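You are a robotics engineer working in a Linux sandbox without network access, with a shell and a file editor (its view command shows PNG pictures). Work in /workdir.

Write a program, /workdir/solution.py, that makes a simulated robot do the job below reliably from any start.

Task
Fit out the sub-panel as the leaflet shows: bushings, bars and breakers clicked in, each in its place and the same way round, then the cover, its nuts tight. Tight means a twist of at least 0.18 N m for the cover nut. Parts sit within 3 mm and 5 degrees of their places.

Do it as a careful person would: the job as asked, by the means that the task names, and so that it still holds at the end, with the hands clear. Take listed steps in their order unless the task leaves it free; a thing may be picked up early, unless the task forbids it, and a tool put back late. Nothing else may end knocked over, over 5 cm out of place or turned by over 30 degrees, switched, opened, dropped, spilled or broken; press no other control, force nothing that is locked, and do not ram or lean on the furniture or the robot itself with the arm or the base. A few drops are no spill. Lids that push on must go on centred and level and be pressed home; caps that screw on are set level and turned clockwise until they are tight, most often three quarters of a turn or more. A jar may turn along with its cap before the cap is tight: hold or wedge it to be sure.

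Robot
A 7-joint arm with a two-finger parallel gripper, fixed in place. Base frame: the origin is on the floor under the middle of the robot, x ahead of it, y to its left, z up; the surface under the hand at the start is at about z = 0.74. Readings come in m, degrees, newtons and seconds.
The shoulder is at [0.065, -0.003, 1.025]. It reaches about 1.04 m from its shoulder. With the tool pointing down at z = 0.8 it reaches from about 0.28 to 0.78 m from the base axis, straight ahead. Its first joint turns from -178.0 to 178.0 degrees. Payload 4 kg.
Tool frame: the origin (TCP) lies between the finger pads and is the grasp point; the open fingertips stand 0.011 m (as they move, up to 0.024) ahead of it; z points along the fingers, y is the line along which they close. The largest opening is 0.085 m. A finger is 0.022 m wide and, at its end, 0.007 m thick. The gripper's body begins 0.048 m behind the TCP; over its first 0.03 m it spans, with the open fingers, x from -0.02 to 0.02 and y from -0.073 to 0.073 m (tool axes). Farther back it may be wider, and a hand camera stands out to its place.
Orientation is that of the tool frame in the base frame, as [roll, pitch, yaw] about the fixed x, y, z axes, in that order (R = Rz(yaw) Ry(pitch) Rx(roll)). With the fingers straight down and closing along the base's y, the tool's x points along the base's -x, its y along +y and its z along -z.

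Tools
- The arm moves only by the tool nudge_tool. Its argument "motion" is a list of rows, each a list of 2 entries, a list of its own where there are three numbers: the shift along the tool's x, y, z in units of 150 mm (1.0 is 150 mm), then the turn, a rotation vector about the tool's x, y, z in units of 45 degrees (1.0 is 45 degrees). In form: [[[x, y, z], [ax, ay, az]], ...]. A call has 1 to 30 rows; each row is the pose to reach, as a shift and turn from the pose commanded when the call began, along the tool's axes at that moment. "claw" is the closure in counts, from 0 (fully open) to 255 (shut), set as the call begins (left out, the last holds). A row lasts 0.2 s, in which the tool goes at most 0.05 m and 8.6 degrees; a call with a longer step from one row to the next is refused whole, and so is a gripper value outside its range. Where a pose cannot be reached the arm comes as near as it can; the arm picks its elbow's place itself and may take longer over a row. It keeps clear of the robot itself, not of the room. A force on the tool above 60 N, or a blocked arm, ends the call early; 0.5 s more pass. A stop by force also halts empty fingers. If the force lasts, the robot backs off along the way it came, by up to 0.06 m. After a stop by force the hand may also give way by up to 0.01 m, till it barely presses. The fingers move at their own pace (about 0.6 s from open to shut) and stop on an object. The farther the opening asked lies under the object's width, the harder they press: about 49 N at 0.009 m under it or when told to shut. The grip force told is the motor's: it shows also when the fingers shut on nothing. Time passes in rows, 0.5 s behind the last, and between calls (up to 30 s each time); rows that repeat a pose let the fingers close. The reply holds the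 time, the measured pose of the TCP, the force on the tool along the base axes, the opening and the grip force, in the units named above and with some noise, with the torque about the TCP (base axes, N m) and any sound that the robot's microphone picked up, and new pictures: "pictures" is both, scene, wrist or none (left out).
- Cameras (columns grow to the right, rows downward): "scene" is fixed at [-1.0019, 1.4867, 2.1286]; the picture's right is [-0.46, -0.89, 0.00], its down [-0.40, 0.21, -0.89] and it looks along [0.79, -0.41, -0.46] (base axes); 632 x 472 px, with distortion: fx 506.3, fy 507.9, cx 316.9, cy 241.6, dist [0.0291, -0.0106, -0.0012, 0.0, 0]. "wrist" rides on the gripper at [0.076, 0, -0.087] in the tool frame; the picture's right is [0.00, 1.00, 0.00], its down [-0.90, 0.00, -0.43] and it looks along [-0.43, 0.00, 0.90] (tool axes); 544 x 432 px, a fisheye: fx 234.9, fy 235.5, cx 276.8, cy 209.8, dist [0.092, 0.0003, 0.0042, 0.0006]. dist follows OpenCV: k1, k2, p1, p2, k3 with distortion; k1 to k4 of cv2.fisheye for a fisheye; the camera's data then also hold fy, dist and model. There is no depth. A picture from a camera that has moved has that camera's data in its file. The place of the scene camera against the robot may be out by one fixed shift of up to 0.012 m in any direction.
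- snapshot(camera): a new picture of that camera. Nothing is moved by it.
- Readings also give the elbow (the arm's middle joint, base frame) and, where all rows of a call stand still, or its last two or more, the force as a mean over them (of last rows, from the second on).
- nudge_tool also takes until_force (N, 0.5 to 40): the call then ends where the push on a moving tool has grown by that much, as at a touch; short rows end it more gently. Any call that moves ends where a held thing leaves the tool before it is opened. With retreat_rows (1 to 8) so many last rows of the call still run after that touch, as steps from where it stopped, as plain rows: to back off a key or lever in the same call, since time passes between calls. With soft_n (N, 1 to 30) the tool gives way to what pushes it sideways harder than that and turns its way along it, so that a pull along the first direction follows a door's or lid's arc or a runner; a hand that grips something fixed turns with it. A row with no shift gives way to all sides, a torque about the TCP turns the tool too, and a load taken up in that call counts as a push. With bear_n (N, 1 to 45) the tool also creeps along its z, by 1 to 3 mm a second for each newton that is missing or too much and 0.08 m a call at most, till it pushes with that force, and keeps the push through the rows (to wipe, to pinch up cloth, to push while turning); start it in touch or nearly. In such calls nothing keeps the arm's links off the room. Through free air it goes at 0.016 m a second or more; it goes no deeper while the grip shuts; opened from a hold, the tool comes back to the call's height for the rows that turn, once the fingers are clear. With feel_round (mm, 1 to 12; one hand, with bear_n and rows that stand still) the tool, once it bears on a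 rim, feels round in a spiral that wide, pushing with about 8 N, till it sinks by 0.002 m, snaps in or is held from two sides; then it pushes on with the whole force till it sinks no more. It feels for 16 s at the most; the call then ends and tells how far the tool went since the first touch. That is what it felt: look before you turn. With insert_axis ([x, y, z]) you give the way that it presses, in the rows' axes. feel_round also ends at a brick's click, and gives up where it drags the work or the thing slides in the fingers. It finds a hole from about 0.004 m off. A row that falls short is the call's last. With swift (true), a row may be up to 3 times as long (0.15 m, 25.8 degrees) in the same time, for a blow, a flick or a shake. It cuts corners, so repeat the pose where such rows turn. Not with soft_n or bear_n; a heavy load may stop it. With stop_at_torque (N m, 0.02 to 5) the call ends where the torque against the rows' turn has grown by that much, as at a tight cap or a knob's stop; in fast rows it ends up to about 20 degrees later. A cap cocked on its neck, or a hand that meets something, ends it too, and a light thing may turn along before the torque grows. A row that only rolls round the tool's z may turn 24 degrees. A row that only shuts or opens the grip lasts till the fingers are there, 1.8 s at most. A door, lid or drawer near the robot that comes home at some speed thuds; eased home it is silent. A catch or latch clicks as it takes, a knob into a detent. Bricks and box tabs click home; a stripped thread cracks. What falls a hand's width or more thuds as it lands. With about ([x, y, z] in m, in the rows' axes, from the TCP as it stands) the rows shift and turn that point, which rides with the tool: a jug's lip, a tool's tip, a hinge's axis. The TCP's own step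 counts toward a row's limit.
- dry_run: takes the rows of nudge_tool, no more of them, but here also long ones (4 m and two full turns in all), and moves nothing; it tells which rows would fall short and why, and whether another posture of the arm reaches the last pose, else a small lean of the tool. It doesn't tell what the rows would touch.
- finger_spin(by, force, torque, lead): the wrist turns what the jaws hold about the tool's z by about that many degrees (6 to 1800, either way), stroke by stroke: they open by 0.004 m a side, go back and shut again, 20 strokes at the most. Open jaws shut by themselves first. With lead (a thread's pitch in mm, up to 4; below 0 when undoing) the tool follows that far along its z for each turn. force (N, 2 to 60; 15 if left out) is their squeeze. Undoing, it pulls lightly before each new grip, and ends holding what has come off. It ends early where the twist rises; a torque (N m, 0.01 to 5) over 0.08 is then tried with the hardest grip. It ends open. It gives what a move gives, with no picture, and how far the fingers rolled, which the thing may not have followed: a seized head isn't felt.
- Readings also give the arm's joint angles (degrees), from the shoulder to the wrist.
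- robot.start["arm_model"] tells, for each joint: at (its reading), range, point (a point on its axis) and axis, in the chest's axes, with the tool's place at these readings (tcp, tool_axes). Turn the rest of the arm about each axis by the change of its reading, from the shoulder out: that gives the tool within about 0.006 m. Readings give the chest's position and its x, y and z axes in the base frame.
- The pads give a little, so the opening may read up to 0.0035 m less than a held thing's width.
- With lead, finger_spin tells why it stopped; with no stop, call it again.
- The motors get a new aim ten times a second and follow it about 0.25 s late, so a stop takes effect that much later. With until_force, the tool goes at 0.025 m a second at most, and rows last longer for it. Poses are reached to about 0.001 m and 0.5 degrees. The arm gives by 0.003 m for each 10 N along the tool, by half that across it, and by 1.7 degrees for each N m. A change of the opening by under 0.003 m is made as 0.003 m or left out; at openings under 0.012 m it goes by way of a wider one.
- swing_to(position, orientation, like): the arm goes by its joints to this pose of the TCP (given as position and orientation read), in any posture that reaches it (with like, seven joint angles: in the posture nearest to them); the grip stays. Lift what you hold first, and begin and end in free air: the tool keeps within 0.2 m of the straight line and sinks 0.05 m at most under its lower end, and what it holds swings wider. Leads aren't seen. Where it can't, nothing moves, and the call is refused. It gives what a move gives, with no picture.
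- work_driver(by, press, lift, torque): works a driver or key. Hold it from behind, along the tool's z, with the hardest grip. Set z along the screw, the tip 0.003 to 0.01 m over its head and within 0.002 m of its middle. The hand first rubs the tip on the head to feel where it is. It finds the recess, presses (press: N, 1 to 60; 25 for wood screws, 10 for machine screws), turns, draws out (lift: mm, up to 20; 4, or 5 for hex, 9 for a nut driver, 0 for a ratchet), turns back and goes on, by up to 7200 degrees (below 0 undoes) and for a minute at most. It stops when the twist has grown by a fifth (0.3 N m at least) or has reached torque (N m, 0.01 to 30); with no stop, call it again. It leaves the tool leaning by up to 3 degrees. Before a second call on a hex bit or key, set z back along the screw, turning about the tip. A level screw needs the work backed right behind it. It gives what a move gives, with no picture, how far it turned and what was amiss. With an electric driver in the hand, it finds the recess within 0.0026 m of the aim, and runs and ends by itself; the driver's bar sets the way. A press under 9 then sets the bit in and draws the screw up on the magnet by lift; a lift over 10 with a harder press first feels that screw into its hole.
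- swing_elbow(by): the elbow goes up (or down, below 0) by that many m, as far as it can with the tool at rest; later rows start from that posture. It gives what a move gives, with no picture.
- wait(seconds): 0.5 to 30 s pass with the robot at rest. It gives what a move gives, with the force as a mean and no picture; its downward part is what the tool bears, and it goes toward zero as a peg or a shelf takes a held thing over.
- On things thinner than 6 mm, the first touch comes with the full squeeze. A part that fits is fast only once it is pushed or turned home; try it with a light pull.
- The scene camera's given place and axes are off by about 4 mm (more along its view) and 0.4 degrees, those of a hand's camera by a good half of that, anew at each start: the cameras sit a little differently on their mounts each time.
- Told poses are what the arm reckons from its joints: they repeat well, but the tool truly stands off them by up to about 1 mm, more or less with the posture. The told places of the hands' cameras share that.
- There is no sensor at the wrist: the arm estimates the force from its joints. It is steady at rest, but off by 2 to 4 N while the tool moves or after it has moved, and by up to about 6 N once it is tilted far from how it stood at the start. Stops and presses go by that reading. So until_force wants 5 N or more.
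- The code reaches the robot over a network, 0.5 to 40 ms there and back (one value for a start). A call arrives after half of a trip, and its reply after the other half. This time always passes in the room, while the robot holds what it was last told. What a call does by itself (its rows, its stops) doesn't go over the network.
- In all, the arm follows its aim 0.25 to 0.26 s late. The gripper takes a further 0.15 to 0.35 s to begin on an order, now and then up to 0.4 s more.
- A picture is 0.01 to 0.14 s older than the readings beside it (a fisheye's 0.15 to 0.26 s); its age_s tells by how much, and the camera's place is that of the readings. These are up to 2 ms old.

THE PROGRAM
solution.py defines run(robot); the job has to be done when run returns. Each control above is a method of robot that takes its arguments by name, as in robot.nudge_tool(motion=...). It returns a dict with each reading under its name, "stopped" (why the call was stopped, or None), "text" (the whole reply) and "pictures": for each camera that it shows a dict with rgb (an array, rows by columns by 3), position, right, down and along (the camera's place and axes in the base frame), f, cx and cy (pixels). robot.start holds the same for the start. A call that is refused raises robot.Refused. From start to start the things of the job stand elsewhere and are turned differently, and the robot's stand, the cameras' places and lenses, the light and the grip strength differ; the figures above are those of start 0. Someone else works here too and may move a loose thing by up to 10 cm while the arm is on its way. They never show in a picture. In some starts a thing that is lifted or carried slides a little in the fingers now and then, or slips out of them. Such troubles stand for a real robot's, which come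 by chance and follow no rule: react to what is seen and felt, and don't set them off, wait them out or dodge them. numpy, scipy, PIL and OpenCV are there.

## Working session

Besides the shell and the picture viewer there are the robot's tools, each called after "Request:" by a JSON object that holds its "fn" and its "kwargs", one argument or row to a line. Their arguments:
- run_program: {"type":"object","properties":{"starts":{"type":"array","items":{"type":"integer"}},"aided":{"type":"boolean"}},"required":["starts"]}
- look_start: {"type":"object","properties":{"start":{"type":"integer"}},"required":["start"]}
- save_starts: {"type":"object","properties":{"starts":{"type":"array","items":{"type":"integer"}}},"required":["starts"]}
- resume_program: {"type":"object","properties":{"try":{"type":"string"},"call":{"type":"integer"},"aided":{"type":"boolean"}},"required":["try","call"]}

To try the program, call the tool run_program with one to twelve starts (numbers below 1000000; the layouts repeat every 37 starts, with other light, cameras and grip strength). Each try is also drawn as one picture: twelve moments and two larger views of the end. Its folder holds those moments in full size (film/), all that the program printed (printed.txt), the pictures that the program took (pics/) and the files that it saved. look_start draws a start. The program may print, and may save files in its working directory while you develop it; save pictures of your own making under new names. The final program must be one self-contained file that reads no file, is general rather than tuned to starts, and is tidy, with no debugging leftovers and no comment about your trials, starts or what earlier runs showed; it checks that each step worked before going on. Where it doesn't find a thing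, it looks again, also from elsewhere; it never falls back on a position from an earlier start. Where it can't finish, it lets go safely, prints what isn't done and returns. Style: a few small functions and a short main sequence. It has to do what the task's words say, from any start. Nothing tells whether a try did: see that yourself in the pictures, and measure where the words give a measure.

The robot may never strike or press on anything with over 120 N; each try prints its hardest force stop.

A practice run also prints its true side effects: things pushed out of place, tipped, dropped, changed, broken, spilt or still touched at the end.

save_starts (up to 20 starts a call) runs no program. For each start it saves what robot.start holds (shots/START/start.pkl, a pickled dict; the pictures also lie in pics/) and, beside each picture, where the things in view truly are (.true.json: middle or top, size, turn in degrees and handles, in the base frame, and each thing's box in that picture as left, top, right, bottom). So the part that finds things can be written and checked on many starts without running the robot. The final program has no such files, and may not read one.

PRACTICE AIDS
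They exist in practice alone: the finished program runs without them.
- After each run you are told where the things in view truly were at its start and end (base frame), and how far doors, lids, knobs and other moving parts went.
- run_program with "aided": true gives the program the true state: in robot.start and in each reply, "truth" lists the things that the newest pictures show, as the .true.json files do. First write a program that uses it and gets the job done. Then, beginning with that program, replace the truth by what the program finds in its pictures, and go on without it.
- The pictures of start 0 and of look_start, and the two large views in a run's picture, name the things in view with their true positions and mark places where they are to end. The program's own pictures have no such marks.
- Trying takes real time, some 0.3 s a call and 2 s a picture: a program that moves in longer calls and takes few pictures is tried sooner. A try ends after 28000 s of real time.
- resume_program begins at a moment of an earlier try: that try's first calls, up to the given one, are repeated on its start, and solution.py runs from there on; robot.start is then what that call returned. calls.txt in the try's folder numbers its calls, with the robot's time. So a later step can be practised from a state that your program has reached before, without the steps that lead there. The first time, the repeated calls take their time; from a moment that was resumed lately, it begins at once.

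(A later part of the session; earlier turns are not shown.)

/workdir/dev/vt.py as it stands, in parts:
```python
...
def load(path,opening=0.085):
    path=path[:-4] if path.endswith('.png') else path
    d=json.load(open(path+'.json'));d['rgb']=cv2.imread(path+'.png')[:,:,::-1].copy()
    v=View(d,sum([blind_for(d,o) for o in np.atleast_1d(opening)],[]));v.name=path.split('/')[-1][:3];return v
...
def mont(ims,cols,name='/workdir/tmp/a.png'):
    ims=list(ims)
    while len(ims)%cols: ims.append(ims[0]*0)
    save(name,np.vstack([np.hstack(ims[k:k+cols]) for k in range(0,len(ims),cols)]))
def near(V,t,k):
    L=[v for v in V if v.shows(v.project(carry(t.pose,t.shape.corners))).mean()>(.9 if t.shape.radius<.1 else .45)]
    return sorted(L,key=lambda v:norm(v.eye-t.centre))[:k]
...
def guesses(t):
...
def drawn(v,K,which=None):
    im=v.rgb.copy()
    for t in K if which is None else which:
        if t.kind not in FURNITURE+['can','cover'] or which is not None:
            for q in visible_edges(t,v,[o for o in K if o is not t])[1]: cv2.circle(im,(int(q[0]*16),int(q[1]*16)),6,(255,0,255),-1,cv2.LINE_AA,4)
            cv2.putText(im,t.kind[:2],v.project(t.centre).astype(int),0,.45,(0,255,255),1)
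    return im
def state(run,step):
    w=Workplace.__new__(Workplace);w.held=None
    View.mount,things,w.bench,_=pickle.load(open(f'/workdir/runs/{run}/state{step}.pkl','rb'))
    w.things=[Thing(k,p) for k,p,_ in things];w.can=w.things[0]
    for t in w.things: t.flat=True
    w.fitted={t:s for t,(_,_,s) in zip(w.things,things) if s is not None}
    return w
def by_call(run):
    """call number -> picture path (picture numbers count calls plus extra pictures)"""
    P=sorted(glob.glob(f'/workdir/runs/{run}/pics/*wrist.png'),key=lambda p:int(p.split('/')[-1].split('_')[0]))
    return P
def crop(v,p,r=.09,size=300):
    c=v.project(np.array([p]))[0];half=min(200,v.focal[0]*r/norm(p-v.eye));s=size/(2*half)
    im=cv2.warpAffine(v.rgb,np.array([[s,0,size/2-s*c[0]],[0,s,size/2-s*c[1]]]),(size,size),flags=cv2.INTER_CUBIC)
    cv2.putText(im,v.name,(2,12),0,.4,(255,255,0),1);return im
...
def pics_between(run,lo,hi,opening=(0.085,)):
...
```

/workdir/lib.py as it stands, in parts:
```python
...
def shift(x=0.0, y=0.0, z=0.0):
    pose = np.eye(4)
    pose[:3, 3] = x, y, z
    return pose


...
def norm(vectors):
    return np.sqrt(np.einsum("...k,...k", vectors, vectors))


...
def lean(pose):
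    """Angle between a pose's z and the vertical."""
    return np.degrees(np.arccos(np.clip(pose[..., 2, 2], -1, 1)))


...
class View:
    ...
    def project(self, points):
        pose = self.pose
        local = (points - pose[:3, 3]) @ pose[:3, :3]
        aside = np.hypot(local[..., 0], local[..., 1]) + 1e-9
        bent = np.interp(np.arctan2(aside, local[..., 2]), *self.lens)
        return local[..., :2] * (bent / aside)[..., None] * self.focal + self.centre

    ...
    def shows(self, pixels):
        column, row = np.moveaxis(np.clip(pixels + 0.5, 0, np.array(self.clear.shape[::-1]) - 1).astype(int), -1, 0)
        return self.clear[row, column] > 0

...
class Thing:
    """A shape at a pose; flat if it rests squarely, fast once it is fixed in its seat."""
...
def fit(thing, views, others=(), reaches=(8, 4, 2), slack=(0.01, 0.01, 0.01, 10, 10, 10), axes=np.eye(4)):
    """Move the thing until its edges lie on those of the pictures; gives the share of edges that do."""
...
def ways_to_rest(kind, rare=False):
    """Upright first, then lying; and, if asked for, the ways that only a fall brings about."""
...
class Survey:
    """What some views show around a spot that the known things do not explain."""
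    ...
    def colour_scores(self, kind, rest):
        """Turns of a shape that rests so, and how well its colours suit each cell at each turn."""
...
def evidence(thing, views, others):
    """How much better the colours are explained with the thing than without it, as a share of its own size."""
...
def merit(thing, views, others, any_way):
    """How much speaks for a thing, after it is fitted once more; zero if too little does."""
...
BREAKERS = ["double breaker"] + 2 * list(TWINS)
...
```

View /workdir/tmp/a.png

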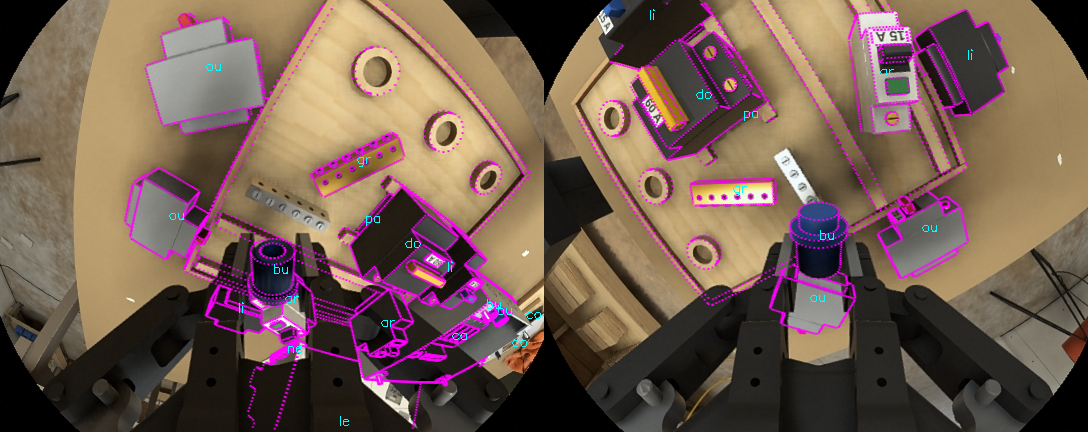

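```bash
cd /workdir; sed -n '1,/STEP 2/p' runs/024_start54/log.txt | grep -a "found\|TROUBLE\|gone\|move\|fallen\|STEP" | cut -c1-140; cat src/d_search.py
```

```text
  found can [610.78, 124.42, 781.25] lean 0.0 False share 0.53 gain 0.62
  found leaflet [907.07, 101.26, 847.75] lean 60.09 False share 0.51 gain 0.66
  found cover [599.23, 503.51, 768.26] lean 5.73 False share 0.69 gain 0.56
  found outlet breaker [475.89, -360.87, 751.02] lean 90.0 True share 0.53 gain 0.57
  found outlet breaker [608.18, -343.59, 755.04] lean 81.95 False share 0.47 gain 0.62
  found lighting breaker [710.82, -225.14, 754.83] lean 95.58 False share 0.53 gain 0.56
  found arc fault breaker [622.91, -208.53, 784.61] lean 0.0 True share 0.5 gain 0.47
  found double breaker [508.47, -155.43, 785.13] lean 0.0 True share 0.4 gain 0.34
  found arc fault breaker [614.93, -72.14, 785.12] lean 0.0 True share 0.45 gain 0.32
  found lighting breaker [507.58, -79.33, 785.16] lean 0.0 True share 0.4 gain 0.25
  found bushing [473.18, -276.79, 758.73] lean 97.0 True share 0.48 gain 1.45
  found bushing [412.3, -221.29, 758.87] lean 97.0 True share 0.48 gain 1.6
  found bushing [411.91, -98.43, 763.25] lean 0.0 True share 0.47 gain 1.28
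  found ground bar [478.46, -226.21, 751.44] lean 90.0 True share 0.51 gain 0.45
  found neutral bar [801.65, -92.34, 745.48] lean 100.95 False share 0.51 gain 0.46
  found parts board [521.34, -177.45, 747.75] lean 0.0 False share 0.57 gain 0.15
  found cover board [519.08, 419.7, 749.0] lean 0.0 False share 0.55 gain 0.3
  found nut [399.87, 507.05, 753.27] lean 0.0 True share 0.68 gain 0.36
  found nut [401.23, 447.29, 753.25] lean 0.0 True share 0.69 gain 0.36
  found nut [419.75, 564.61, 747.44] lean 0.0 True share 0.55 gain 0.36
  found nut [403.67, 303.01, 753.49] lean 0.0 True share 0.68 gain 0.5
STEP 0 call 51 t 189.1
  found bushing [412.03, -98.39, 762.96] lean 0.0 True share 0.51 gain 1.43
 move bushing call 55 t 205.5 cost 1.42 True w 23.4 tilt 0.0 0.0 9.5 [535.8, 179.34, 800.63]
STEP 1 call 72 t 240.5
  found bushing [473.66, -277.03, 759.06] lean 97.0 True share 0.61 gain 1.71
 move bushing call 77 t 251.2 cost 17.5 False w 23.4 tilt 7.0 7.0 9.5 [536.64, -277.28, 775.84]
TROUBLE call 89: the hand met something on its way down 
  fallen bushing [724.85, -135.86, 753.08] True [0.53, 0.31, 1.6, 1.0]
  found bushing [724.89, -135.85, 753.22] lean 97.0 True share 0.52 gain 1.59
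 move bushing call 104 t 312.2 cost 16.8 False w 23.4 tilt 7.0 7.0 9.5 [536.52, -277.5, 777.88]
TROUBLE call 109: the bushing is not where it was 
  found bushing [781.94, -142.2, 753.12] lean 97.0 True share 0.54 gain 1.75
 move bushing call 116 t 348.2 cost 19.0 False w 23.4 tilt 22.0 22.0 9.5 [524.67, -278.0, 777.21]
TROUBLE call 120: the bushing is not where it was 
  found bushing [412.44, -220.45, 759.23] lean 97.0 True share 0.59 gain 1.74
 move bushing call 127 t 381.4 cost 18.4 False w 23.4 tilt 23.0 23.0 9.5 [539.29, -269.56, 780.21]
TROUBLE call 141: the hand met something on its way down 
  fallen bushing [562.85, -264.91, 763.1] True [0.4, 0.25, 1.0, 1.0]
  found bushing [562.9, -264.84, 762.92] lean 0.0 True share 0.41 gain 1.01
 move bushing call 158 t 445.3 cost 0.75 True w 23.4 tilt 0.0 0.0 9.5 [533.72, 121.04, 795.29]
STEP 2 call 185 t 493.9

# ---------------------------------------------------------------- finding things by their colours

FURNITURE = ["leaflet", "parts board", "cover board"]
SLIDING = (0.01, 0.01, 1e-6, 1e-3, 1e-3, 5)


def akin(kind, other):
    return kind == other or (kind in TWINS and other in TWINS)


def resting(kind, rotation):
    """The pose in which a shape so turned rests on the origin, with its middle above it."""
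    shape = SHAPES[kind]
    x, y, _ = carry(rotation, shape.centre[None])[0]
    return shift(-x, -y, -carry(rotation, shape.skin(0.01))[:, 2].min()) @ rotation


@functools.cache
def ways_to_rest(kind, rare=False):
    """Upright first, then lying; and, if asked for, the ways that only a fall brings about."""
    if kind == "leaflet":
        return [shift(y=-0.074) @ turn(X, 60)]
    lying = {"breaker": [turn(Y, 90), turn(Y, -90)], "bar": [turn(X, 90)], "bushing": [turn(Y, 97)]}
    fallen = {"breaker": [turn(X, 90), turn(X, -90)], "bushing": [turn(Y, 180)], "nut": [turn(Y, 90), turn(Y, 180)]}
    sort = kind.split()[-1]
    return [resting(kind, rotation) for rotation in [np.eye(4)] + lying.get(sort, []) + fallen.get(sort, []) * rare]


def from_above(thing, step):
    """Points of the thing's upper surface, and their paints."""
    corners = carry(thing.pose, thing.shape.corners)
    points = lattice(*[np.arange(a + step / 2, b, step) for a, b in zip(corners.min(0)[:2], corners.max(0))], [2.0])
    back = inverse(thing.pose)
    depth, solid, _ = thing.shape.cast(carry(back, points), np.tile(-back[:3, 2], (len(points), 1)))
    return points[solid >= 0] - depth[solid >= 0, None] * Z, thing.shape.paint[solid[solid >= 0]]


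def grain_of(view):
    """For every other pixel a matrix M, so that d M d tells how much speaks for an edge along d in space."""
    colours = cv2.GaussianBlur(view.rgb @ view.balance, (0, 0), 0.6)
    slopes = np.stack(np.gradient(colours * np.float32((1, 0.8, 0.8)), axis=(1, 0)), -1) / (colours[..., :1, None] + 0.25)
    across = np.swapaxes(slopes, 2, 3) @ slopes
    size = np.trace(across, axis1=2, axis2=3)[..., None, None]
    along = (size * np.eye(2) - 2 * across) / (size + 0.005) * view.clear[..., None, None]
    along = cv2.GaussianBlur(along.reshape(*view.clear.shape, 4), (0, 0), 1.5)[::2, ::2]
    rays = view.rays(2.0 * np.moveaxis(np.indices(along.shape[:2])[::-1], 0, -1))
    steps = unit(np.stack(np.gradient(rays, axis=(1, 0)), 2))
    return np.float32(np.swapaxes(steps, 2, 3) @ along.reshape(*rays.shape[:2], 2, 2) @ steps).reshape(*rays.shape[:2], 9)


def remembered(method):
    def recall(self, *key):
        if (method, key) not in self.memory:
            self.memory[method, key] = method(self, *key)
        return self.memory[method, key]
    return recall


class Survey:
    """What some views show around a spot that the known things do not explain."""

    def __init__(self, views, things, middle, reach, cell):
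        self.views, self.things, self.cell, self.known, self.memory = views, things, cell, [], {}
        steps = np.arange(-reach, reach, cell)
        self.floor = lattice(middle[0] + steps, middle[1] + steps, [BENCH_Z + 0.003]).reshape(len(steps), -1, 3)
        for view in views:
            height, width = view.clear.shape
            pixels = lattice(np.arange(0, height, 2.0), np.arange(0, width, 2.0))[:, ::-1]
            features = colour_features(cv2.pyrDown(view.rgb) @ view.balance)
            depth, paint = (a.reshape(features.shape[:2]) for a in backdrop(things, view.eye, view.rays(pixels)))
            depth = np.minimum(depth, 9) * view.clear[::2, ::2]
            self.known.append((features, depth.astype(np.float32), likeness(features, paint), paint))

    @remembered
    def sights(self, level):
        """For each view: where it shows the cells at that height, and whether it does."""
        points, sights = self.floor + level * self.cell * Z, []
        for view, (_, depth, *_) in zip(self.views, self.known):
            pixels = (view.project(points) / 2).astype(np.float32)
            sights.append((pixels, cv2.remap(depth, pixels, None, cv2.INTER_NEAREST) > norm(points - view.eye) - 0.008))
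        return sights

    @remembered
    def gains(self, paint):
        return [likeness(features, paint) - explained for features, _, explained, _ in self.known]

    @remembered
    def layer(self, paint, level):
        """How much the views speak for that paint in each cell at that height."""
        total, count = 0, 0.5
        for gain, (pixels, seen) in zip(self.gains(paint), self.sights(level)):
            total, count = total + seen * cv2.remap(gain, pixels, None, cv2.INTER_LINEAR), count + seen
        return (total / count).astype(np.float32)

    def grain_at(self, level, grains):
        """The grain of all views together, in each cell at that height."""
        return np.mean([seen[..., None] * cv2.remap(grain, pixels, None, cv2.INTER_LINEAR)
                        for grain, (pixels, seen) in zip(grains, self.sights(level))], 0)

    def edge_scores(self, kind):
        """Turns of a board, and how well its edges suit each cell at each turn."""
        grain, lines = self.grain_at(round(0.008 / self.cell), map(grain_of, self.views)), SHAPES[kind].creases()
        half, yaws = int(SHAPES[kind].radius / self.cell) + 1, range(0, 360, 2)
        scores = np.zeros((len(yaws), *self.floor.shape[:2]), np.float32)
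        for (score, yaw), axis in itertools.product(zip(scores, yaws), (X, Y)):
            points, along = carry(turn(Z, yaw), lines[lines[:, 1] @ axis > 0.9, 0]), turn(Z, yaw)[:3, :3] @ axis
            kernel = np.zeros((2 * half + 1,) * 2, np.float32)
            np.add.at(kernel, tuple(np.round(points[:, :2].T / self.cell + half).astype(int)), 1 / len(lines))
            score += cv2.filter2D(np.float32(grain @ np.outer(along, along).ravel()), -1, kernel, borderType=cv2.BORDER_CONSTANT)
        return yaws, scores

    def colour_scores(self, kind, rest):
        """Turns of a shape that rests so, and how well its colours suit each cell at each turn."""
        points, paints = from_above(Thing(kind, rest), self.cell / 3)
        groups, group = np.unique(np.c_[paints, np.round(points[:, 2] / self.cell)], axis=0, return_inverse=True)
        half = int(norm(points[:, :2]).max() / self.cell) + 3
        yaws = [0] if kind in ROUND and lean(rest) < 1 else spread(0, 360, np.degrees(1.5 / half))[1:]
        scores = np.zeros((len(yaws), *self.floor.shape[:2]), np.float32)
        for score, yaw in zip(scores, yaws):
            kernels = np.zeros((len(groups), 2 * half + 1, 2 * half + 1), np.float32)
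            np.add.at(kernels, (group, *np.round(carry(turn(Z, yaw), points)[:, :2].T / self.cell + half).astype(int)), 1)
            rings = ndimage.maximum_filter(kernels > 0, (1, 5, 5)) & ~kernels.any(0)
            for (paint, level), kernel in zip(groups.astype(int), kernels / len(points) - 0.8 * rings / rings.sum()):
                score += cv2.filter2D(self.layer(paint, level), -1, kernel, borderType=cv2.BORDER_CONSTANT)
        return yaws, scores

    def guesses(self, kind, rest, count):
        """A shape that rests so at its likeliest places, there in its likeliest turns."""
        yaws, scores = self.edge_scores(kind) if "board" in kind else self.colour_scores(kind, rest)
        if kind in FURNITURE:
            scores *= [unit(self.floor[..., :2]) @ heading(yaw + 90)[:2] > 0.4 for yaw in yaws]
        best, found = scores.max(0) * (norm(self.floor[..., :2]) < (1.2 if kind == "leaflet" else 1.05)), []
        peaks = (scores == ndimage.maximum_filter(scores, (len(yaws) // 4 | 1, 5, 5), mode="wrap"))
        for _ in range(count):
            cell = np.unravel_index(best.argmax(), best.shape)
            near = norm(self.floor - self.floor[cell]) < 0.5 * SHAPES[kind].radius
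            for k, i, j in np.argwhere(peaks & near & (scores > max(0.75 * best[cell], 0.02 if kind in FURNITURE else 0.3)))[:8]:
                found.append(Thing(kind, shift(*self.floor[i, j]) @ turn(Z, yaws[k]) @ rest))
            best[near] = peaks[:, near] = 0
        return found


def evidence(thing, views, others):
    """How much better the colours are explained with the thing than without it, as a share of its own size."""
    total = size = 1e-9
    for view in views:
        corners = view.project(carry(thing.pose, thing.shape.corners))
        step = max(1, norm(np.ptp(corners, axis=0)) / 90)
        pixels = lattice(*[np.arange(a - 2, b + 3, step) for a, b in zip(corners.min(0), corners.max(0))])
        pixels = pixels[view.shows(pixels)]
        rays = view.rays(pixels)
        depth, solid, _ = thing.cast(view.eye, rays)
        hit = np.flatnonzero(solid >= 0)
        if len(hit):
            other_depth, other_paint = backdrop(others, view.eye, rays[hit])
            features, paint = colour_features(view.colours(pixels[None, hit])[0]), thing.shape.paint[solid[hit]]
            area = (depth[hit] * step / view.focal[0]) ** 2 * (depth[hit] < other_depth + 0.003)
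            total += area * np.where(paint >= PAINT["yellow"], 3, 1) @ (likeness(features, paint) - likeness(features, other_paint))
            size += area.sum()
    return total, size


def overlap(thing, other):
    """The share of a thing's surface that lies deep inside another; all of it if they are one and the same."""
    if norm(thing.centre - other.centre) > thing.shape.radius + other.shape.radius:
        return 0.0
    points = carry(inverse(other.pose) @ thing.pose, thing.shape.skin(thing.shape.radius / 8))
    same = akin(thing.kind, other.kind) and norm(thing.centre - other.centre) < 0.01
    return np.mean(other.shape.distance(points) < -0.003) + same


def off_rest(thing):
    """By how many degrees a thing is tilted from the nearest way to rest."""
    up = thing.pose[2, :3]
    if thing.kind in ROUND:
        return min(abs(lean(thing.pose) - lean(rest)) for rest in ways_to_rest(thing.kind))
    return min(np.degrees(np.arccos(min(abs(up) @ abs(rest[2, :3]), 1))) for rest in ways_to_rest(thing.kind))


def merit(thing, views, others, any_way):
    """How much speaks for a thing, after it is fitted once more; zero if too little does."""
    share = fit(thing, views, others, reaches=(3, 2), **freedom(thing))
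    gain, size = evidence(thing, views, others)
    gain = size if thing.kind in FURNITURE else gain
    sound = share > 0.2 and gain > 0.15 * size and off_rest(thing) < (40 if thing.kind in ROUND else 25)
    sound |= any_way and share > 0.27 and gain > 0.06 * size
    return gain * share ** 2 if sound and all(overlap(thing, other) < 0.1 for other in others) else 0


def freedom(thing):
    """The can and the boards can only slide on the bench."""
    return {"slack": SLIDING} if thing.kind == "can" or "board" in thing.kind else {}


def lay_flat(thing, views, others):
    """Take a thing to rest squarely on the bench or on a board, unless the pictures speak against that."""
    share = fit(thing, views, others, reaches=(2,))
    up = np.eye(3)[abs(thing.pose[2, :3]).argmax()] * np.sign(thing.pose[2, :3])
    if thing.kind in ROUND:
        rest = min(ways_to_rest(thing.kind, True), key=lambda rest: abs(lean(rest) - lean(thing.pose)))
        up = unit(thing.pose[2, :3] * (1, 1, 0)) * norm(rest[2, :2]) + Z * rest[2, 2]
    tilt = np.cross(thing.pose[:3, :3] @ unit(up), Z)
    flat = Thing(thing.kind, shift(*thing.centre) @ turn(unit(tilt), np.degrees(np.arcsin(norm(tilt)))) @ shift(*-thing.centre) @ thing.pose)
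    lowest = carry(flat.pose, flat.shape.skin(0.01))[:, 2].min()
    rise = min(BENCH_Z + np.array([0, 0.006, 0.018 * (thing.kind == "cover")]) - lowest, key=abs)
    flat.pose[2, 3] += rise
    allowance = 0.8 if norm(tilt) < max(0.06, 0.002 / thing.shape.radius) and thing.kind != "cover" else 0.93
    if norm(tilt) < 0.35 and abs(rise) < 0.005:
        if fit(flat, views, others, reaches=(3, 2), slack=(0.01, 0.01, 0.0002, 1e-3, 1e-3, 5)) > allowance * share:
            thing.pose, thing.flat = flat.pose, True


def identify(thing, views, others):
    """Among the kinds and ways round that have the same outline, take the one that the colours speak for."""
    flips = {"breaker": turn(Z, 180), "cover": turn(Z, 180), "bar": shift(z=0.0196) @ turn(X, 180)}
    if thing.kind.split()[-1] in flips and not ("bar" in thing.kind and lean(thing.pose) < 45):
        choices = [Thing(kind, pose) for kind in (TWINS if thing.kind in TWINS else [thing.kind])
                   for pose in (thing.pose, thing.pose @ flips[thing.kind.split()[-1]])]
        best = max(choices, key=lambda choice: evidence(choice, views, others)[0])
        thing.kind, thing.shape, thing.pose = best.kind, best.shape, best.pose


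# ---------------------------------------------------------------- finding a thing that has fallen

def without_known(view, things, paints):
    """The view without the edges of the known things, and without what is printed on white."""
    view = copy.copy(view)
    view.clear = view.clear & (cv2.pyrUp(cv2.dilate(np.float32(paints == PAINT["white"]), np.ones((3, 3)))) < 0.3)
    for pixel in [p for thing in things for p in visible_edges(thing, view, [t for t in things if t is not thing])[1]]:
        cv2.circle(view.clear, (pixel + 0.5).astype(int), 2, 0, -1)
    return view


class Fallen(Survey):
    """The search for a thing that may be turned any way at all, and have the colour of what it lies on."""

    def __init__(self, kind, views, things, middle, reach):
        self.kind, self.shape, self.terrain = kind, SHAPES[kind], Terrain(things)
        super().__init__(views, things, middle, reach, np.clip(self.shape.radius / 14, 0.004, 0.012))
        self.fresh = [without_known(view, things, paints) for view, (*_, paints) in zip(views, self.known)]
        levels, grains = range(int(0.125 / self.cell)), [grain_of(view) for view in self.fresh]
        self.grain = np.stack([self.grain_at(level, grains) for level in levels], 2)
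        self.points, paints, self.lines = self.samples()
        paints, self.paints = np.unique(paints, return_inverse=True)
        seen = np.stack([np.mean([shown for _, shown in self.sights(level)], 0) for level in levels], 2)
        self.colours = np.array([np.stack([self.layer(paint, level) for level in levels], 2) * seen for paint in paints])

    def samples(self):
        """About the shape's middle: 120 points under its skin and 40 around it, their paints, and points on its edges."""
        shape = self.shape
        skin, lines = shape.skin(shape.radius / 12), shape.creases()
        paints = shape.paint[shape.distances(skin).argmin(-1)]
        weights = np.where(paints >= PAINT["yellow"], 3.0, 1.0)
        chosen = RANDOM.choice(len(skin), 120, p=weights / weights.sum())
        halo = skin + 2 * max(self.cell, 0.005) * unit(skin - shape.centre)
        halo = RANDOM.choice(halo[shape.distance(halo) > self.cell], 40)
        lines = lines[np.median(shape.half, 1)[shape.distances(lines[:, 0]).argmin(-1)] > 0.003] - (shape.centre, (0, 0, 0))
        return (np.float32(np.vstack([0.85 * (skin[chosen] - shape.centre), halo - shape.centre])),
                np.r_[paints[chosen], [shape.paint[0]] * 40], np.float32(lines[::len(lines) // 100 or 1]))

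    def cells(self, points):
        return np.ravel_multi_index(np.moveaxis((points / self.cell + 0.5).astype(int), -1, 0), self.grain.shape[:3], "clip")

    def by_edges(self, turns, places):
        backs = np.float32(turns.inv().as_matrix())
        grain, along = self.grain.reshape(-1, 3, 3)[self.cells(self.lines[:, 0] @ backs + places[:, None])], self.lines[:, 1] @ backs
        return np.einsum("nki,nkij,nkj->n", along, grain, along) / len(self.lines)

    def score(self, turns, places):
        """How well these poses suit the colours and the edges, and touch what is under them."""
        offsets = self.points @ np.float32(turns.inv().as_matrix())
        gains = self.colours.take(self.cells(offsets + places[:, None]) + self.paints * self.colours[0].size)
        skin = offsets[:, :120] / 0.85 + places[:, None] + self.floor[0, 0]
        misplaced = np.maximum(self.terrain.above(skin).min(1) - 0.006, 0) + np.maximum(BENCH_Z - skin[..., 2].min(1), 0)
        return gains[:, :120].mean(1) - 0.5 * np.maximum(gains[:, 120:], 0).mean(1) + 3 * self.by_edges(turns, places) - 10 * misplaced

    def on_colours(self):
        """Random turns at the places where most is seen of the shape's main paint."""
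        radius = self.shape.radius / self.cell
        filled = ndimage.uniform_filter(np.maximum(self.colours[self.paints[-1]], 0), max(int(0.5 * radius), 2))
        peaks = np.argwhere(filled == ndimage.maximum_filter(filled, int(0.7 * radius) | 1))
        places = np.repeat(peaks[np.argsort(-filled[tuple(peaks.T)])[:6]] * self.cell, 250, 0)
        return Rotation.random(len(places), random_state=RANDOM), places

    def on_edges(self):
        """The best of many random poses that lay one of the shape's edges along an edge in space."""
        cells = np.argsort(-norm(self.grain).ravel())[:20000]
        strengths, axes = np.linalg.eigh(self.grain.reshape(-1, 3, 3)[cells])
        weights = strengths[:, 2].astype(float) ** 4 + 1e-12
        for _ in range(15):
            chosen, lines = RANDOM.choice(len(cells), 4000, p=weights / weights.sum()), RANDOM.choice(self.lines, 4000)
            turns, along = Rotation.random(4000, random_state=RANDOM), axes[chosen, :, 2] * RANDOM.choice((-1, 1), (4000, 1))
            turns = Rotation.from_rotvec(np.pi * unit(turns.apply(lines[:, 1]) + along)) * turns
            places = np.transpose(np.unravel_index(cells[chosen], self.grain.shape[:3])) * self.cell - turns.apply(lines[:, 0])
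            best = np.argsort(-self.by_edges(turns, places) * (places[:, 2] > 0))[:100]
            yield turns[best], places[best]

    def tumbled(self, count):
        """The shape in the best of the poses that random changes lead to."""
        turns, places = zip(self.on_colours(), *self.on_edges())
        turns, places, shape = Rotation.concatenate(turns), np.vstack(places), self.shape
        scores, found, marks = self.score(turns, places), [], []
        for size in np.geomspace(0.4, 0.05, 40):
            changes = RANDOM.normal(0, size, (2, len(places), 3)) * RANDOM.random((2, len(places), 1))
            tried, moved = Rotation.from_rotvec(changes[0]) * turns, places + 0.4 * shape.radius * changes[1]
            better = (new := self.score(tried, moved)) > scores
            turns[better], places[better], scores[better] = tried[better], moved[better], new[better]
        for index in np.argsort(-scores):
            pose = shift(*(self.floor[0, 0] + places[index])) @ turn(turns[index].as_rotvec(degrees=True)) @ shift(*-shape.centre)
            mark = carry(pose, shape.corners * ((0, 0, 1) if self.kind in ROUND else 1))
            if all(norm(mark - other).max() > 0.4 * shape.radius for other in marks):
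                found, marks = found + [Thing(self.kind, pose)], marks + [mark]
            if len(found) == count:
                break
        return found

    def worth(self, thing):
        """Fit a guess; gives whether enough new edges and colours speak for it, and how much."""
        fit(thing, self.views, self.things, (8, 5, 3, 2))
        share = fit(Thing(self.kind, thing.pose), self.fresh, self.things, (2,), (1e-4,) * 3 + (0.1,) * 3)
        shown = np.mean([len(visible_edges(thing, view, self.things)[0]) for view in self.fresh]) / len(self.shape.creases())
        gain = np.divide(*evidence(thing, self.views, self.things))
        possible = carry(thing.pose, self.shape.skin(0.01))[:, 2].min() > BENCH_Z - 0.008 and all(overlap(thing, other) < 0.1 for other in self.things)
        thing.m = share, share * shown, gain, possible  #dbg
        return possible and share + 0.3 * gain > 0.38 and share * shown > 0.04 and gain > -0.15, possible * share ** 2 * shown * (1 + gain)

    def find(self, guesses):
        """The best of these and its own guesses, fitted again and again from poses near by; None if it is not sound."""
        worths, centre = {guess: self.worth(guess) for guess in guesses + self.tumbled(14)}, self.shape.centre
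        for size, count in ((8, 3), (6, 2), (3, 1)):
            for best in sorted(worths, key=lambda guess: worths[guess][1])[-count:]:
                flips = [turn(axis, 180) for axis in (X, Y, Z)] * (count == 2)
                for change in flips + [twist(RANDOM.normal(0, size, 6) * np.repeat((0.0003, 1), 3)) for _ in range(3)]:
                    guess = Thing(self.kind, best.pose @ shift(*centre) @ change @ shift(*-centre))
                    worths[guess] = self.worth(guess)
        best = max(worths, key=worths.get)
        note("  fallen", self.kind, best.centre * 1000, worths[best][0], np.array(best.m))  #dbg
        return best if worths[best][0] else None


def discover(kinds, views, things, middle, reach, hints=(), fallen=None):
    """Such things of the listed kinds as the views show around a spot, besides the known ones.

    Hints are likely poses. One of the kind named as fallen is looked for in any pose at all, near the spot.
    """
    kinds, found = list(kinds), []
    cell = 0.004 if "board" in kinds[0] else np.clip(min(SHAPES[kind].radius for kind in kinds) / 15, 0.005, 0.015)
    survey = Survey(views, things, middle, reach, cell)
    hints = [Thing(hint.kind, hint.pose.copy()) for hint in hints]
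    guesses = hints + [guess for kind in dict.fromkeys(kinds) for rest in ways_to_rest(kind)
                       for guess in survey.guesses(kind, rest, len(kinds) + 3)]
    if fallen:
        likely = [Thing(fallen, guess.pose) for guess in guesses if guess.kind == fallen]
        found = list(filter(None, [Fallen(fallen, views, things, middle, min(reach, 0.22)).find(likely)]))
        kinds.remove(fallen)
        guesses = [guess for guess in guesses if guess.kind in kinds]
    for guess in guesses:
        if freedom(guess):
            guess.pose[2, 3] = BENCH_Z
        fit(guess, views, things + found, reaches=(8, 5), **freedom(guess))
    merits = {guess: merit(guess, views, things + found, guess in hints) for guess in guesses}
    while any(merits.values()):
        best = max(merits, key=merits.get)
        found.append(best)
        kinds.remove(next(kind for kind in kinds if akin(kind, best.kind)))
        merits = {guess: merit(guess, views, things + found, guess in hints) if norm(guess.centre - best.centre) < 2.5 * best.shape.radius else old
                  for guess, old in merits.items() if old and guess is not best and any(akin(kind, guess.kind) for kind in kinds)}
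    for thing in found:
        identify(thing, views, [other for other in things + found if other is not thing])
    return found
```

```bash
cd /workdir; cat > dev/c12.py <<'E'
from vt import *
run='024_start54'
w=state(run,0);K=w.things
V=[load(p) for p in by_call(run)[:22]]
nb=[t for t in K if t.kind=='neutral bar'][0]
W=near(V,nb,4)
ims=[crop(v,nb.centre,.07,250) for v in W]+[crop(v,np.array([.53,-.29,.752]),.07,250) for v in near(V,Thing('neutral bar',shift(.53,-.29,.746)),4)]
mont(ims,4)
E
OMP_NUM_THREADS=1 python3 dev/c12.py
```

```text
(no output)
```

View /workdir/tmp/a.png

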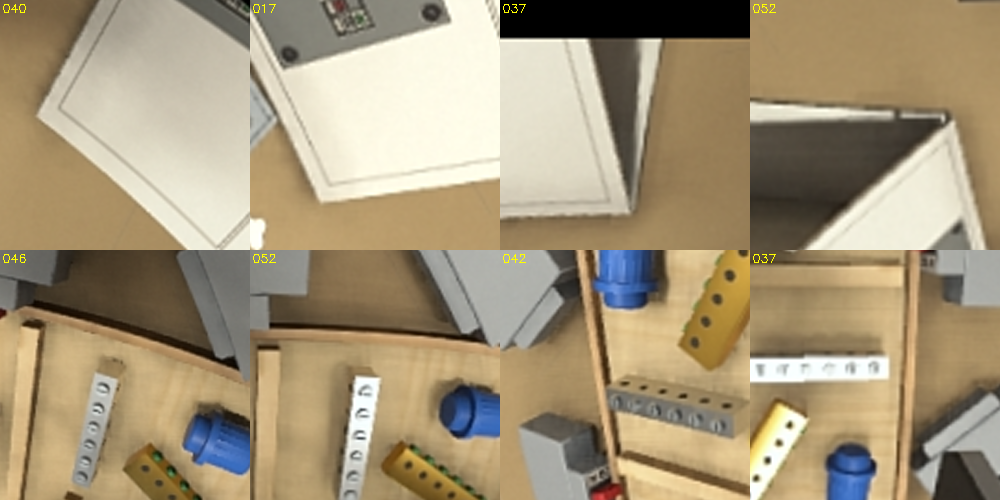

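```bash
cd /workdir; grep -n "leaflet" src/b_shapes.py; sed -n '/^PAINT/,/^$/p' src/b_shapes.py; sed -n '/def bar/,/^$/p' src/b_shapes.py; cat > dev/c13.py <<'E'
from vt import *
run='024_start54'
w=state(run,0);K=w.things
V=[load(p) for p in by_call(run)[:22]]
print([(v.name,(v.eye*1000).round().tolist()) for v in V])
lf=K[1]
W=[v for v in V if v.name in('040','017','037','052')]
mont([drawn(v,K,[lf]+[t for t in K if 'neutral' in t.kind]) for v in W],2)
E
OMP_NUM_THREADS=1 python3 dev/c13.py
```

```text
197:    "leaflet": Shape(box("white", 210, (0, 297), (-3, 0)),
PAINTS = {
    "bench": ((0.00, 0.168, 0.25), (0.25, 0.03, 0.04)),
    "wood": ((0.22, 0.13, 0.235), (0.28, 0.03, 0.04)),
    "rim": ((0.05, 0.20, 0.24), (0.40, 0.035, 0.04)),
    "black": ((-0.90, 0.04, 0.04), (0.30, 0.06, 0.07)),
    "grey": ((0.05, -0.01, 0.00), (0.30, 0.04, 0.05)),
    "shaded": ((-0.45, -0.02, 0.00), (0.45, 0.04, 0.05)),
    "white": ((0.35, 0.02, 0.04), (0.35, 0.04, 0.05)),
    "pale": ((0.15, 0.01, 0.03), (0.40, 0.05, 0.06)),
    "brass": ((0.05, 0.21, 0.50), (0.40, 0.11, 0.10)),
    "copper": ((-0.10, 0.45, 0.26), (0.50, 0.15, 0.07)),
    "yellow": ((0.00, 0.27, 0.73), (0.40, 0.08, 0.15)),
    "dark": ((-0.85, 0.04, 0.05), (0.35, 0.08, 0.12)),
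    "blue": ((-0.30, -0.29, -0.57), (0.35, 0.09, 0.15)),
    "green": ((-0.35, -0.52, 0.48), (0.35, 0.17, 0.10)),
    "red": ((-0.30, 1.00, 0.01), (0.40, 0.28, 0.07)),
}
PAINT = {name: index for index, name in enumerate(PAINTS)}
PAINT_MEAN, PAINT_SPREAD = np.array(list(PAINTS.values()), np.float32).transpose(1, 0, 2)

def bar(paint, screw):
    places = np.linspace(-30, 30, 6)
    return Shape(box(paint, 37.5, 6, (0, 19.6)), *[rod(screw, x, 0, 3, (19.6, 21.2)) for x in places],
                 *[box("dark", around(x, 1.9), 6.1, around(12.6, 1.9), axis=1) for x in places])

[('000', [366.0, -52.0, 1176.0]), ('004', [108.0, 538.0, 1217.0]), ('006', [408.0, 413.0, 1217.0]), ('009', [581.0, 139.0, 1217.0]), ('011', [567.0, -184.0, 1217.0]), ('014', [440.0, -382.0, 1217.0]), ('017', [612.0, 124.0, 997.0]), ('021', [528.0, 270.0, 921.0]), ('024', [693.0, -20.0, 921.0]), ('026', [527.0, -18.0, 922.0]), ('029', [717.0, 188.0, 961.0]), ('033', [443.0, 126.0, 938.0]), ('037', [607.0, -210.0, 1070.0]), ('040', [610.0, 12.0, 968.0]), ('042', [418.0, -97.0, 968.0]), ('046', [498.0, -398.0, 968.0]), ('049', [750.0, -126.0, 1020.0]), ('052', [607.0, -372.0, 1019.0]), ('056', [388.0, -210.0, 969.0]), ('061', [544.0, 452.0, 1091.0]), ('064', [348.0, 566.0, 986.0]), ('067', [545.0, 225.0, 986.0])]
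```

View /workdir/tmp/a.png

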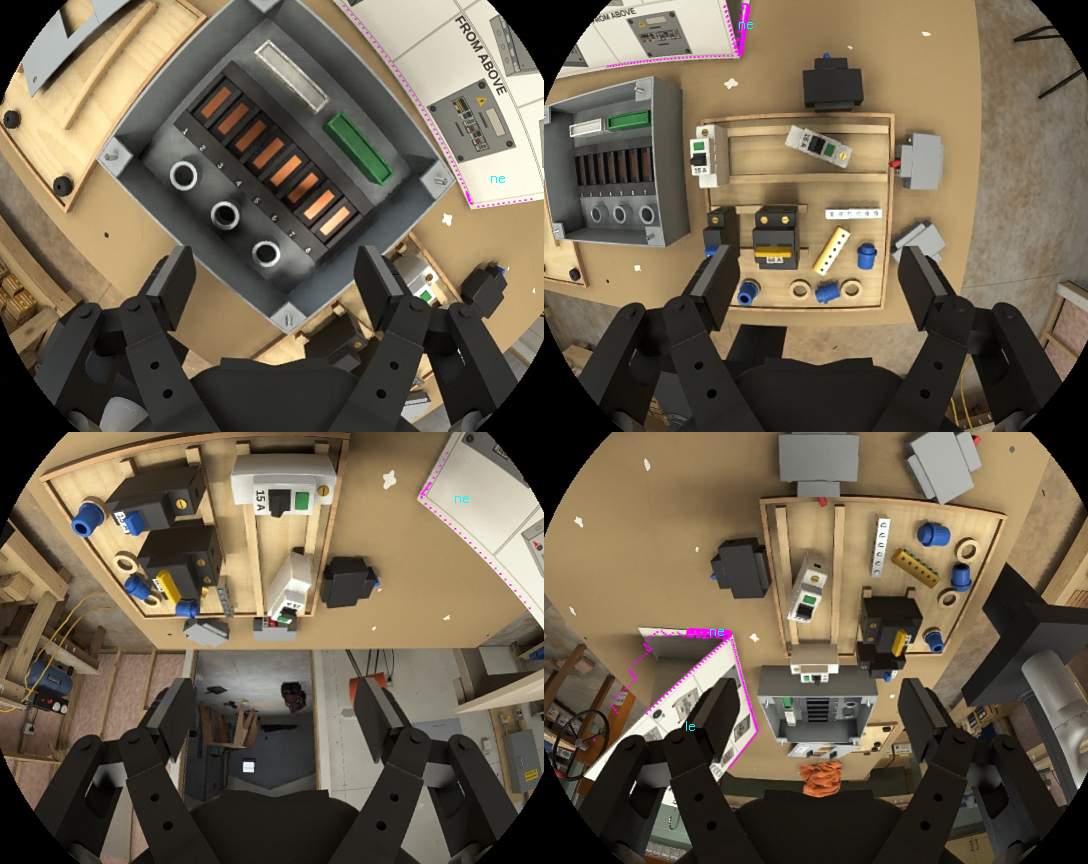

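```bash
cd /workdir; sed -n 185,202p src/b_shapes.py; cat > dev/c14.py <<'E'
from vt import *
run='024_start54'
w=state(run,0);K=w.things
V=[load(p) for p in by_call(run)[12:19]]
known=[t for t in K if t.kind in BREAKERS+['can','leaflet','cover']]
parts=np.median([t.centre for t in known if t.kind in BREAKERS],0)
S=Survey(V,known,parts,.33,.005)
for rest in ways_to_rest('neutral bar'):
    yaws,sc=S.colour_scores('neutral bar',rest)
    near_=norm(S.floor[...,:2]-(.53,-.29))<.03
    print('true score',sc.max(0)[near_].max(),'max',sc.max())
    for g in S.guesses('neutral bar',rest,8):
        fit(g,V,known,reaches=(8,5));m=merit(g,V,known,False);gain,size=evidence(g,V,known)
        print((g.centre*1000).round(),round(lean(g.pose)),'merit %.2g'%(m*1e4),'share %.2f'%fit(g,V,known,(2,)),'gain %.2f size %.1f'%(gain/size,size*1e4))
E
OMP_NUM_THREADS=1 python3 dev/c14.py
```

```text
                     rod("black", 0, 0, 6.8, (34.3, 34.4))),
    "ground bar": bar("brass", "green"),
    "neutral bar": bar("pale", "pale"),
    "double breaker": breaker("black", "yellow", poles=2),
    "lighting breaker": breaker("black", "blue"),
    "outlet breaker": breaker("pale", "red"),
    "arc fault breaker": breaker("pale", "dark", extra=[box("green", 6, (8, 17), (70, 72))]),
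    "nut": Shape(rod("black", 0, 0, 12.5, (5, 15)), rod("brass", 0, 0, 8, (0.1, 5)), rod("black", 0, 0, 2.8, (0, 1))),
    "parts board": board(
        *[box("wood", (-125, end), around(y, 5.5), (6, 15.5)) for y, end in ((127, 125), (62.5, 125), (19.6, 15), (-44.8, 15))],
        *[rod("wood", x, -108.6, 16.6, (6, 15)) for x in (-80, 0, 80)]),
    "cover board": board(*[box("wood", around(x, 4.5), (-59, 125), (6, 18)) for x in (-70, 70)]),
    "leaflet": Shape(box("white", 210, (0, 297), (-3, 0)),
                     *[box("white", 208, (0.58 * z, 297 - 1.73 * z), (-z - 16, 16 - z)) for z in (19, 51, 83, 112)]),
}

ROUND = ("bushing", "nut")
TWINS = ("lighting breaker", "outlet breaker", "arc fault breaker")
true score 0.72460234 max 0.8359995
[ 537. -256.  757.] 0 merit 3.3 share 0.46 gain 0.17 size 92.7
[ 537. -256.  757.] 0 merit 3.3 share 0.46 gain 0.17 size 92.7
[ 417. -452.  747.] 1 merit 0 share 0.12 gain -0.04 size 22.6
[ 418. -450.  767.] 8 merit 0 share 0.11 gain 0.28 size 18.9
[ 905. -535.  747.] 28 merit 0 share 0.13 gain 0.65 size 38.9
[ 906. -536.  747.] 28 merit 0 share 0.13 gain 0.65 size 38.8
[ 835. -539.  735.] 11 merit 0 share 0.16 gain 0.42 size 52.7
[ 833. -537.  739.] 21 merit 0 share 0.17 gain 0.43 size 45.9
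[ 441. -531.  769.] 19 merit 0 share 0.09 gain 0.51 size 64.1
[ 442. -531.  769.] 17 merit 0 share 0.09 gain 0.52 size 64.8
true score 0.31734407 max 0.5025777
[ 903. -101.  740.] 57 merit 0 share 0.43 gain 0.52 size 30.6
[844. -97. 747.] 92 merit 3.7 share 0.46 gain 0.48 size 37.8
[802. -92. 745.] 100 merit 5.3 share 0.51 gain 0.46 size 44.8
[796. -91. 747.] 81 merit 0 share 0.57 gain 0.36 size 52.8
[794. -91. 746.] 108 merit 4.6 share 0.49 gain 0.37 size 53.3
[875. -97. 741.] 121 merit 0 share 0.60 gain 0.51 size 32.7
[ 541. -468.  747.] 96 merit 0 share 0.18 gain 0.49 size 79.4
[ 898. -538.  745.] 115 merit 0 share 0.20 gain 0.63 size 39.1
[ 907. -539.  750.] 90 merit 0 share 0.10 gain 0.64 size 26.5
[ 479. -225.  751.] 88 merit 0 share 0.20 gain 0.03 size 105.8
[ 478. -226.  751.] 92 merit 0 share 0.24 gain 0.04 size 105.6
```

```bash
cd /workdir; sed -n '/STEP 1/,$p' runs/024_start51/log.txt | cut -c1-135 | head -70; grep -ah "found neutral bar" runs/02[34]_start*/log.txt | awk '{print $NF}' | sort -n | head -12 | tr '\n' ' '; grep -al "can is not where" runs/0*/log.txt
```

```text
STEP 1 call 76 t 241.2
  found bushing [496.92, -175.1, 758.95] lean 97.0 True share 0.64 gain 1.91
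  inspected [ 0.3 -0.   0.2] [0.5 0.9 0. ]
 move bushing call 81 t 251.6 cost 19.79 False w 28.6 tilt 22.0 22.0 9.5 [697.36, -331.75, 776.5]
  hover 0.33 [-0.1 -0.  -0. ] [-0.   0.  -0.6]
  grip 28.9 28.6 [ 0.2  0.7 -0. ] [-0.1  0.   0.2]
  hold 0.34 0.38 [-0.8 -0.5  0.7] [ 0.  -1.2 -0.1]
  put [ 0.1  0.1 -0.1] [-0.  -0.1 -0.1] [-1.3, 1.2, 1.5]
  gone arc fault breaker -0.16
  found bushing [689.87, -336.35, 753.36] lean 97.0 True share 0.65 gain 1.71
  inspected [-0.4 -0.4  0.4] [-0.1  0.1  0.6]
 move bushing call 98 t 289.5 cost 11.57 False w 23.4 tilt 52.0 45.0 9.5 [670.51, -343.09, 774.9]
  hover 0.63 [-1.2  0.8  0. ] [-0.   0.   0.5]
  grip 24.1 23.4 [-0.4 -0.3 -0.2] [-0.2 -0.1 -0.1]
    ! 106  stopped in row 2: the held thing left the tool; the commanded pose is  [-1.2, 2.2, -0.3]
TROUBLE call 106: a part slipped out of the fingers 
  lost bushing [670.5, -346.3, 800.8]
  search bushing [688.41, -335.67, 753.05]
  refresh parts board 0.46 0.46 [-0.1  0.3  0. ] [-0.  0.  0.]
  refresh can 0.67 0.67 [ 0.1 -0.9 -0. ] [-0.  0.  0.]
  fallen bushing [654.62, -365.47, 753.14] True [0.57, 0.37, 1.64, 1.0]
  found bushing [654.53, -365.62, 753.15] lean 97.0 True share 0.56 gain 1.64
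  found bushing [654.65, -365.42, 753.23] lean 97.0 True share 0.59 gain 1.88
  inspected [0.2 0.1 0.1] [0.  0.  0.4]
 move bushing call 125 t 364.4 cost 16.42 False w 23.4 tilt 50.23 45.0 9.5 [704.29, -244.81, 784.33]
  hover 0.64 [1.1 0.  0.1] [-0.   0.  -0.4]
  grip 24.5 23.4 [0.2 0.1 0.3] [-0.1 -0.   0.3]
  hold 0.14 0.26 [ 3.2 -0.  -1.4] [-0.1  1.7  0.1]
  put [0.2 0.8 1.8] [-0.1  0.  -0.3] [-3.1, 1.0, 5.0]
  found bushing [712.04, -222.61, 762.71] lean 0.0 True share 0.42 gain 1.13
  inspected [-2.2  4.6 -1.7] [  0.   -0.1 -59.7]
 move bushing call 143 t 411.6 cost 0.75 True w 23.4 tilt 0.0 0.0 9.5 [634.88, 169.41, 795.29]
  hover 0.37 [-0.6  0.1  0. ] [-0. -0. -0.]
    ! 148  stopped in row 5: the force on the tool changed by as much as was aske [-0.3, 0.2, 2.6]
    ! 149  stopped in row 4: the force on the tool changed by as much as was aske [0.5, 0.3, 3.0]
TROUBLE call 149: the hand met something on its way down 
  found bushing [711.87, -222.47, 762.67] lean 0.0 True share 0.45 gain 1.04
  inspected [ 0.4  0.  -0. ] [ 0.  0. -0.]
 move bushing call 156 t 432.0 cost 0.75 True w 23.4 tilt 0.0 0.0 9.5 [634.88, 169.41, 795.29]
  hover 0.37 [-0.1  0.3  0. ] [-0. -0. -0.]
    ! 161  stopped in row 6: the force on the tool changed by as much as was aske [-1.4, -0.3, 0.1]
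    ! 162  stopped in row 2: the force on the tool changed by as much as was aske [0.9, 0.6, 1.0]
TROUBLE call 162: the hand met something on its way down 
  found bushing [711.8, -222.74, 762.85] lean 0.0 True share 0.41 gain 1.03
  inspected [ 0.  -0.6  0.2] [   0.    -0.  -146.3]
 move bushing call 169 t 453.3 cost 0.75 True w 23.4 tilt 0.0 0.0 9.5 [634.88, 169.41, 795.29]
  hover 0.3 [-0.2 -0.2 -0. ] [ 0. -0.  0.]
  grip 23.5 23.4 [-0.2  0.3  0.1] [0.  0.1 0.1]
  hold 0.25 0.41 [ 0.9 -0.7  2.4] [-0.1  4.8  0. ]
  can 0.56 [ 0.   0.4 -0.6] [-0.   0.1  0. ]
  hold 0.19 0.2 [ 0.3 -0.1 -0.1] [ 0.  -0.4 -0. ]
  can 0.49 [0.  0.  0.1] [-0.  0.  0.]
  aligned [-0.2  0.3 12.1] [-0.   0.1 -0.1]
  entered [-0.1  0.5  0.9] [-0.  0.  0.] [-1.7, 0.12, 5.05]
    ! 189 snap  [-11.0, -2.2, 21.9]
  press 22 2.26 [-9.74, -1.88, 19.84] snap
  pressed True [-1.3  0.6 -0.7] [0.2 0.2 0.1] [-4.33, -0.16, 4.29]
STEP 2 call 192 t 489.6
  fallen bushing [712.6, -105.31, 753.45] False [0.06, 0.04, 0.14, 1.0]
  search bushing [620.13, -125.34, 747.75]
  refresh parts board 0.48 0.48 [-0.1 -0.  -0. ] [ 0.  -0.   0.1]
  refresh can 0.53 0.53 [ 0.1  0.1 -0. ] [-0.  -0.  -0.2]
  refresh cover board 0.47 0.49 [-0.9 -3.8 -0. ] [-0.  -0.   0.1]
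  fallen bushing [709.17, -98.8, 755.28] False [0.1, 0.03, 0.03, 1.0]
  search bushing [711.91, 172.45, 781.32]
  refresh parts board 0.48 0.49 [ 0.1 -0.5 -0. ] [-0.   0.   0.1]
  refresh can 0.6 0.6 [-0.5 -0.2 -0. ] [-0.  0. -0.]
  refresh cover board 0.41 0.41 [-0.4  0.  -0. ] [ 0.  -0.  -0.1]
  fallen bushing [638.09, 168.03, 780.89] False [0.1, 0.02, -0.21, 1.0]
  search bushing [620.84, 464.42, 749.0]
0.13 0.2 0.26 0.26 0.28 0.28 0.29 0.29 0.3 0.3 0.31 0.32 runs/022_start11/log.txt
runs/024_start55/log.txt
```

```bash
cd /workdir; cat > dev/c15.py <<'E'
from vt import *
run='024_start51'
w=state(run,1);K=w.things
for t in K: print(t.kind,(t.centre*1000).round(),round(lean(t.pose)))
ims=[]
p=np.array([.705,-.16,.77])
V=pics_between(run,30,215)
V=[v for v in V if v.shows(v.project(p)) and norm(v.eye-p)<.36]
print([v.name for v in V])
idx=np.linspace(0,len(V)-1,12).round().astype(int)
mont([crop(V[i],p,.11,260) for i in idx],4)
E
OMP_NUM_THREADS=1 python3 dev/c15.py
```

```text
can [712. 172. 782.] 0
leaflet [1015.  151.  836.] 60
cover [714. 521. 769.] 0
arc fault breaker [ 805. -304.  752.] 90
outlet breaker [ 584. -304.  752.] 90
lighting breaker [812. -91. 752.] 90
arc fault breaker [ 715. -177.  785.] 0
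outlet breaker [715. -73. 785.] 0
double breaker [ 608. -103.  786.] 0
lighting breaker [608. -27. 786.] 0
bushing [ 497. -175.  759.] 97
neutral bar [ 600. -204.  752.] 90
bushing [ 706. -122.  760.] 90
ground bar [ 551. -110.  752.] 90
parts board [ 620. -125.  748.] 0
cover board [621. 464. 749.] 0
nut [504. 554. 753.] 0
nut [517. 515. 753.] 0
nut [504. 435. 753.] 0
nut [513. 635. 747.] 0
bushing [633. 229. 770.] 0
['31', '33', '35', '38', '39', '42', '52', '57', '78', '86', '91', '96', '103', '111', '113', '118', '121', '123', '136', '142', '143', '154', '157', '160', '167', '169', '173', '194', '196', '197', '201', '203', '205', '207', '209', '212']
```

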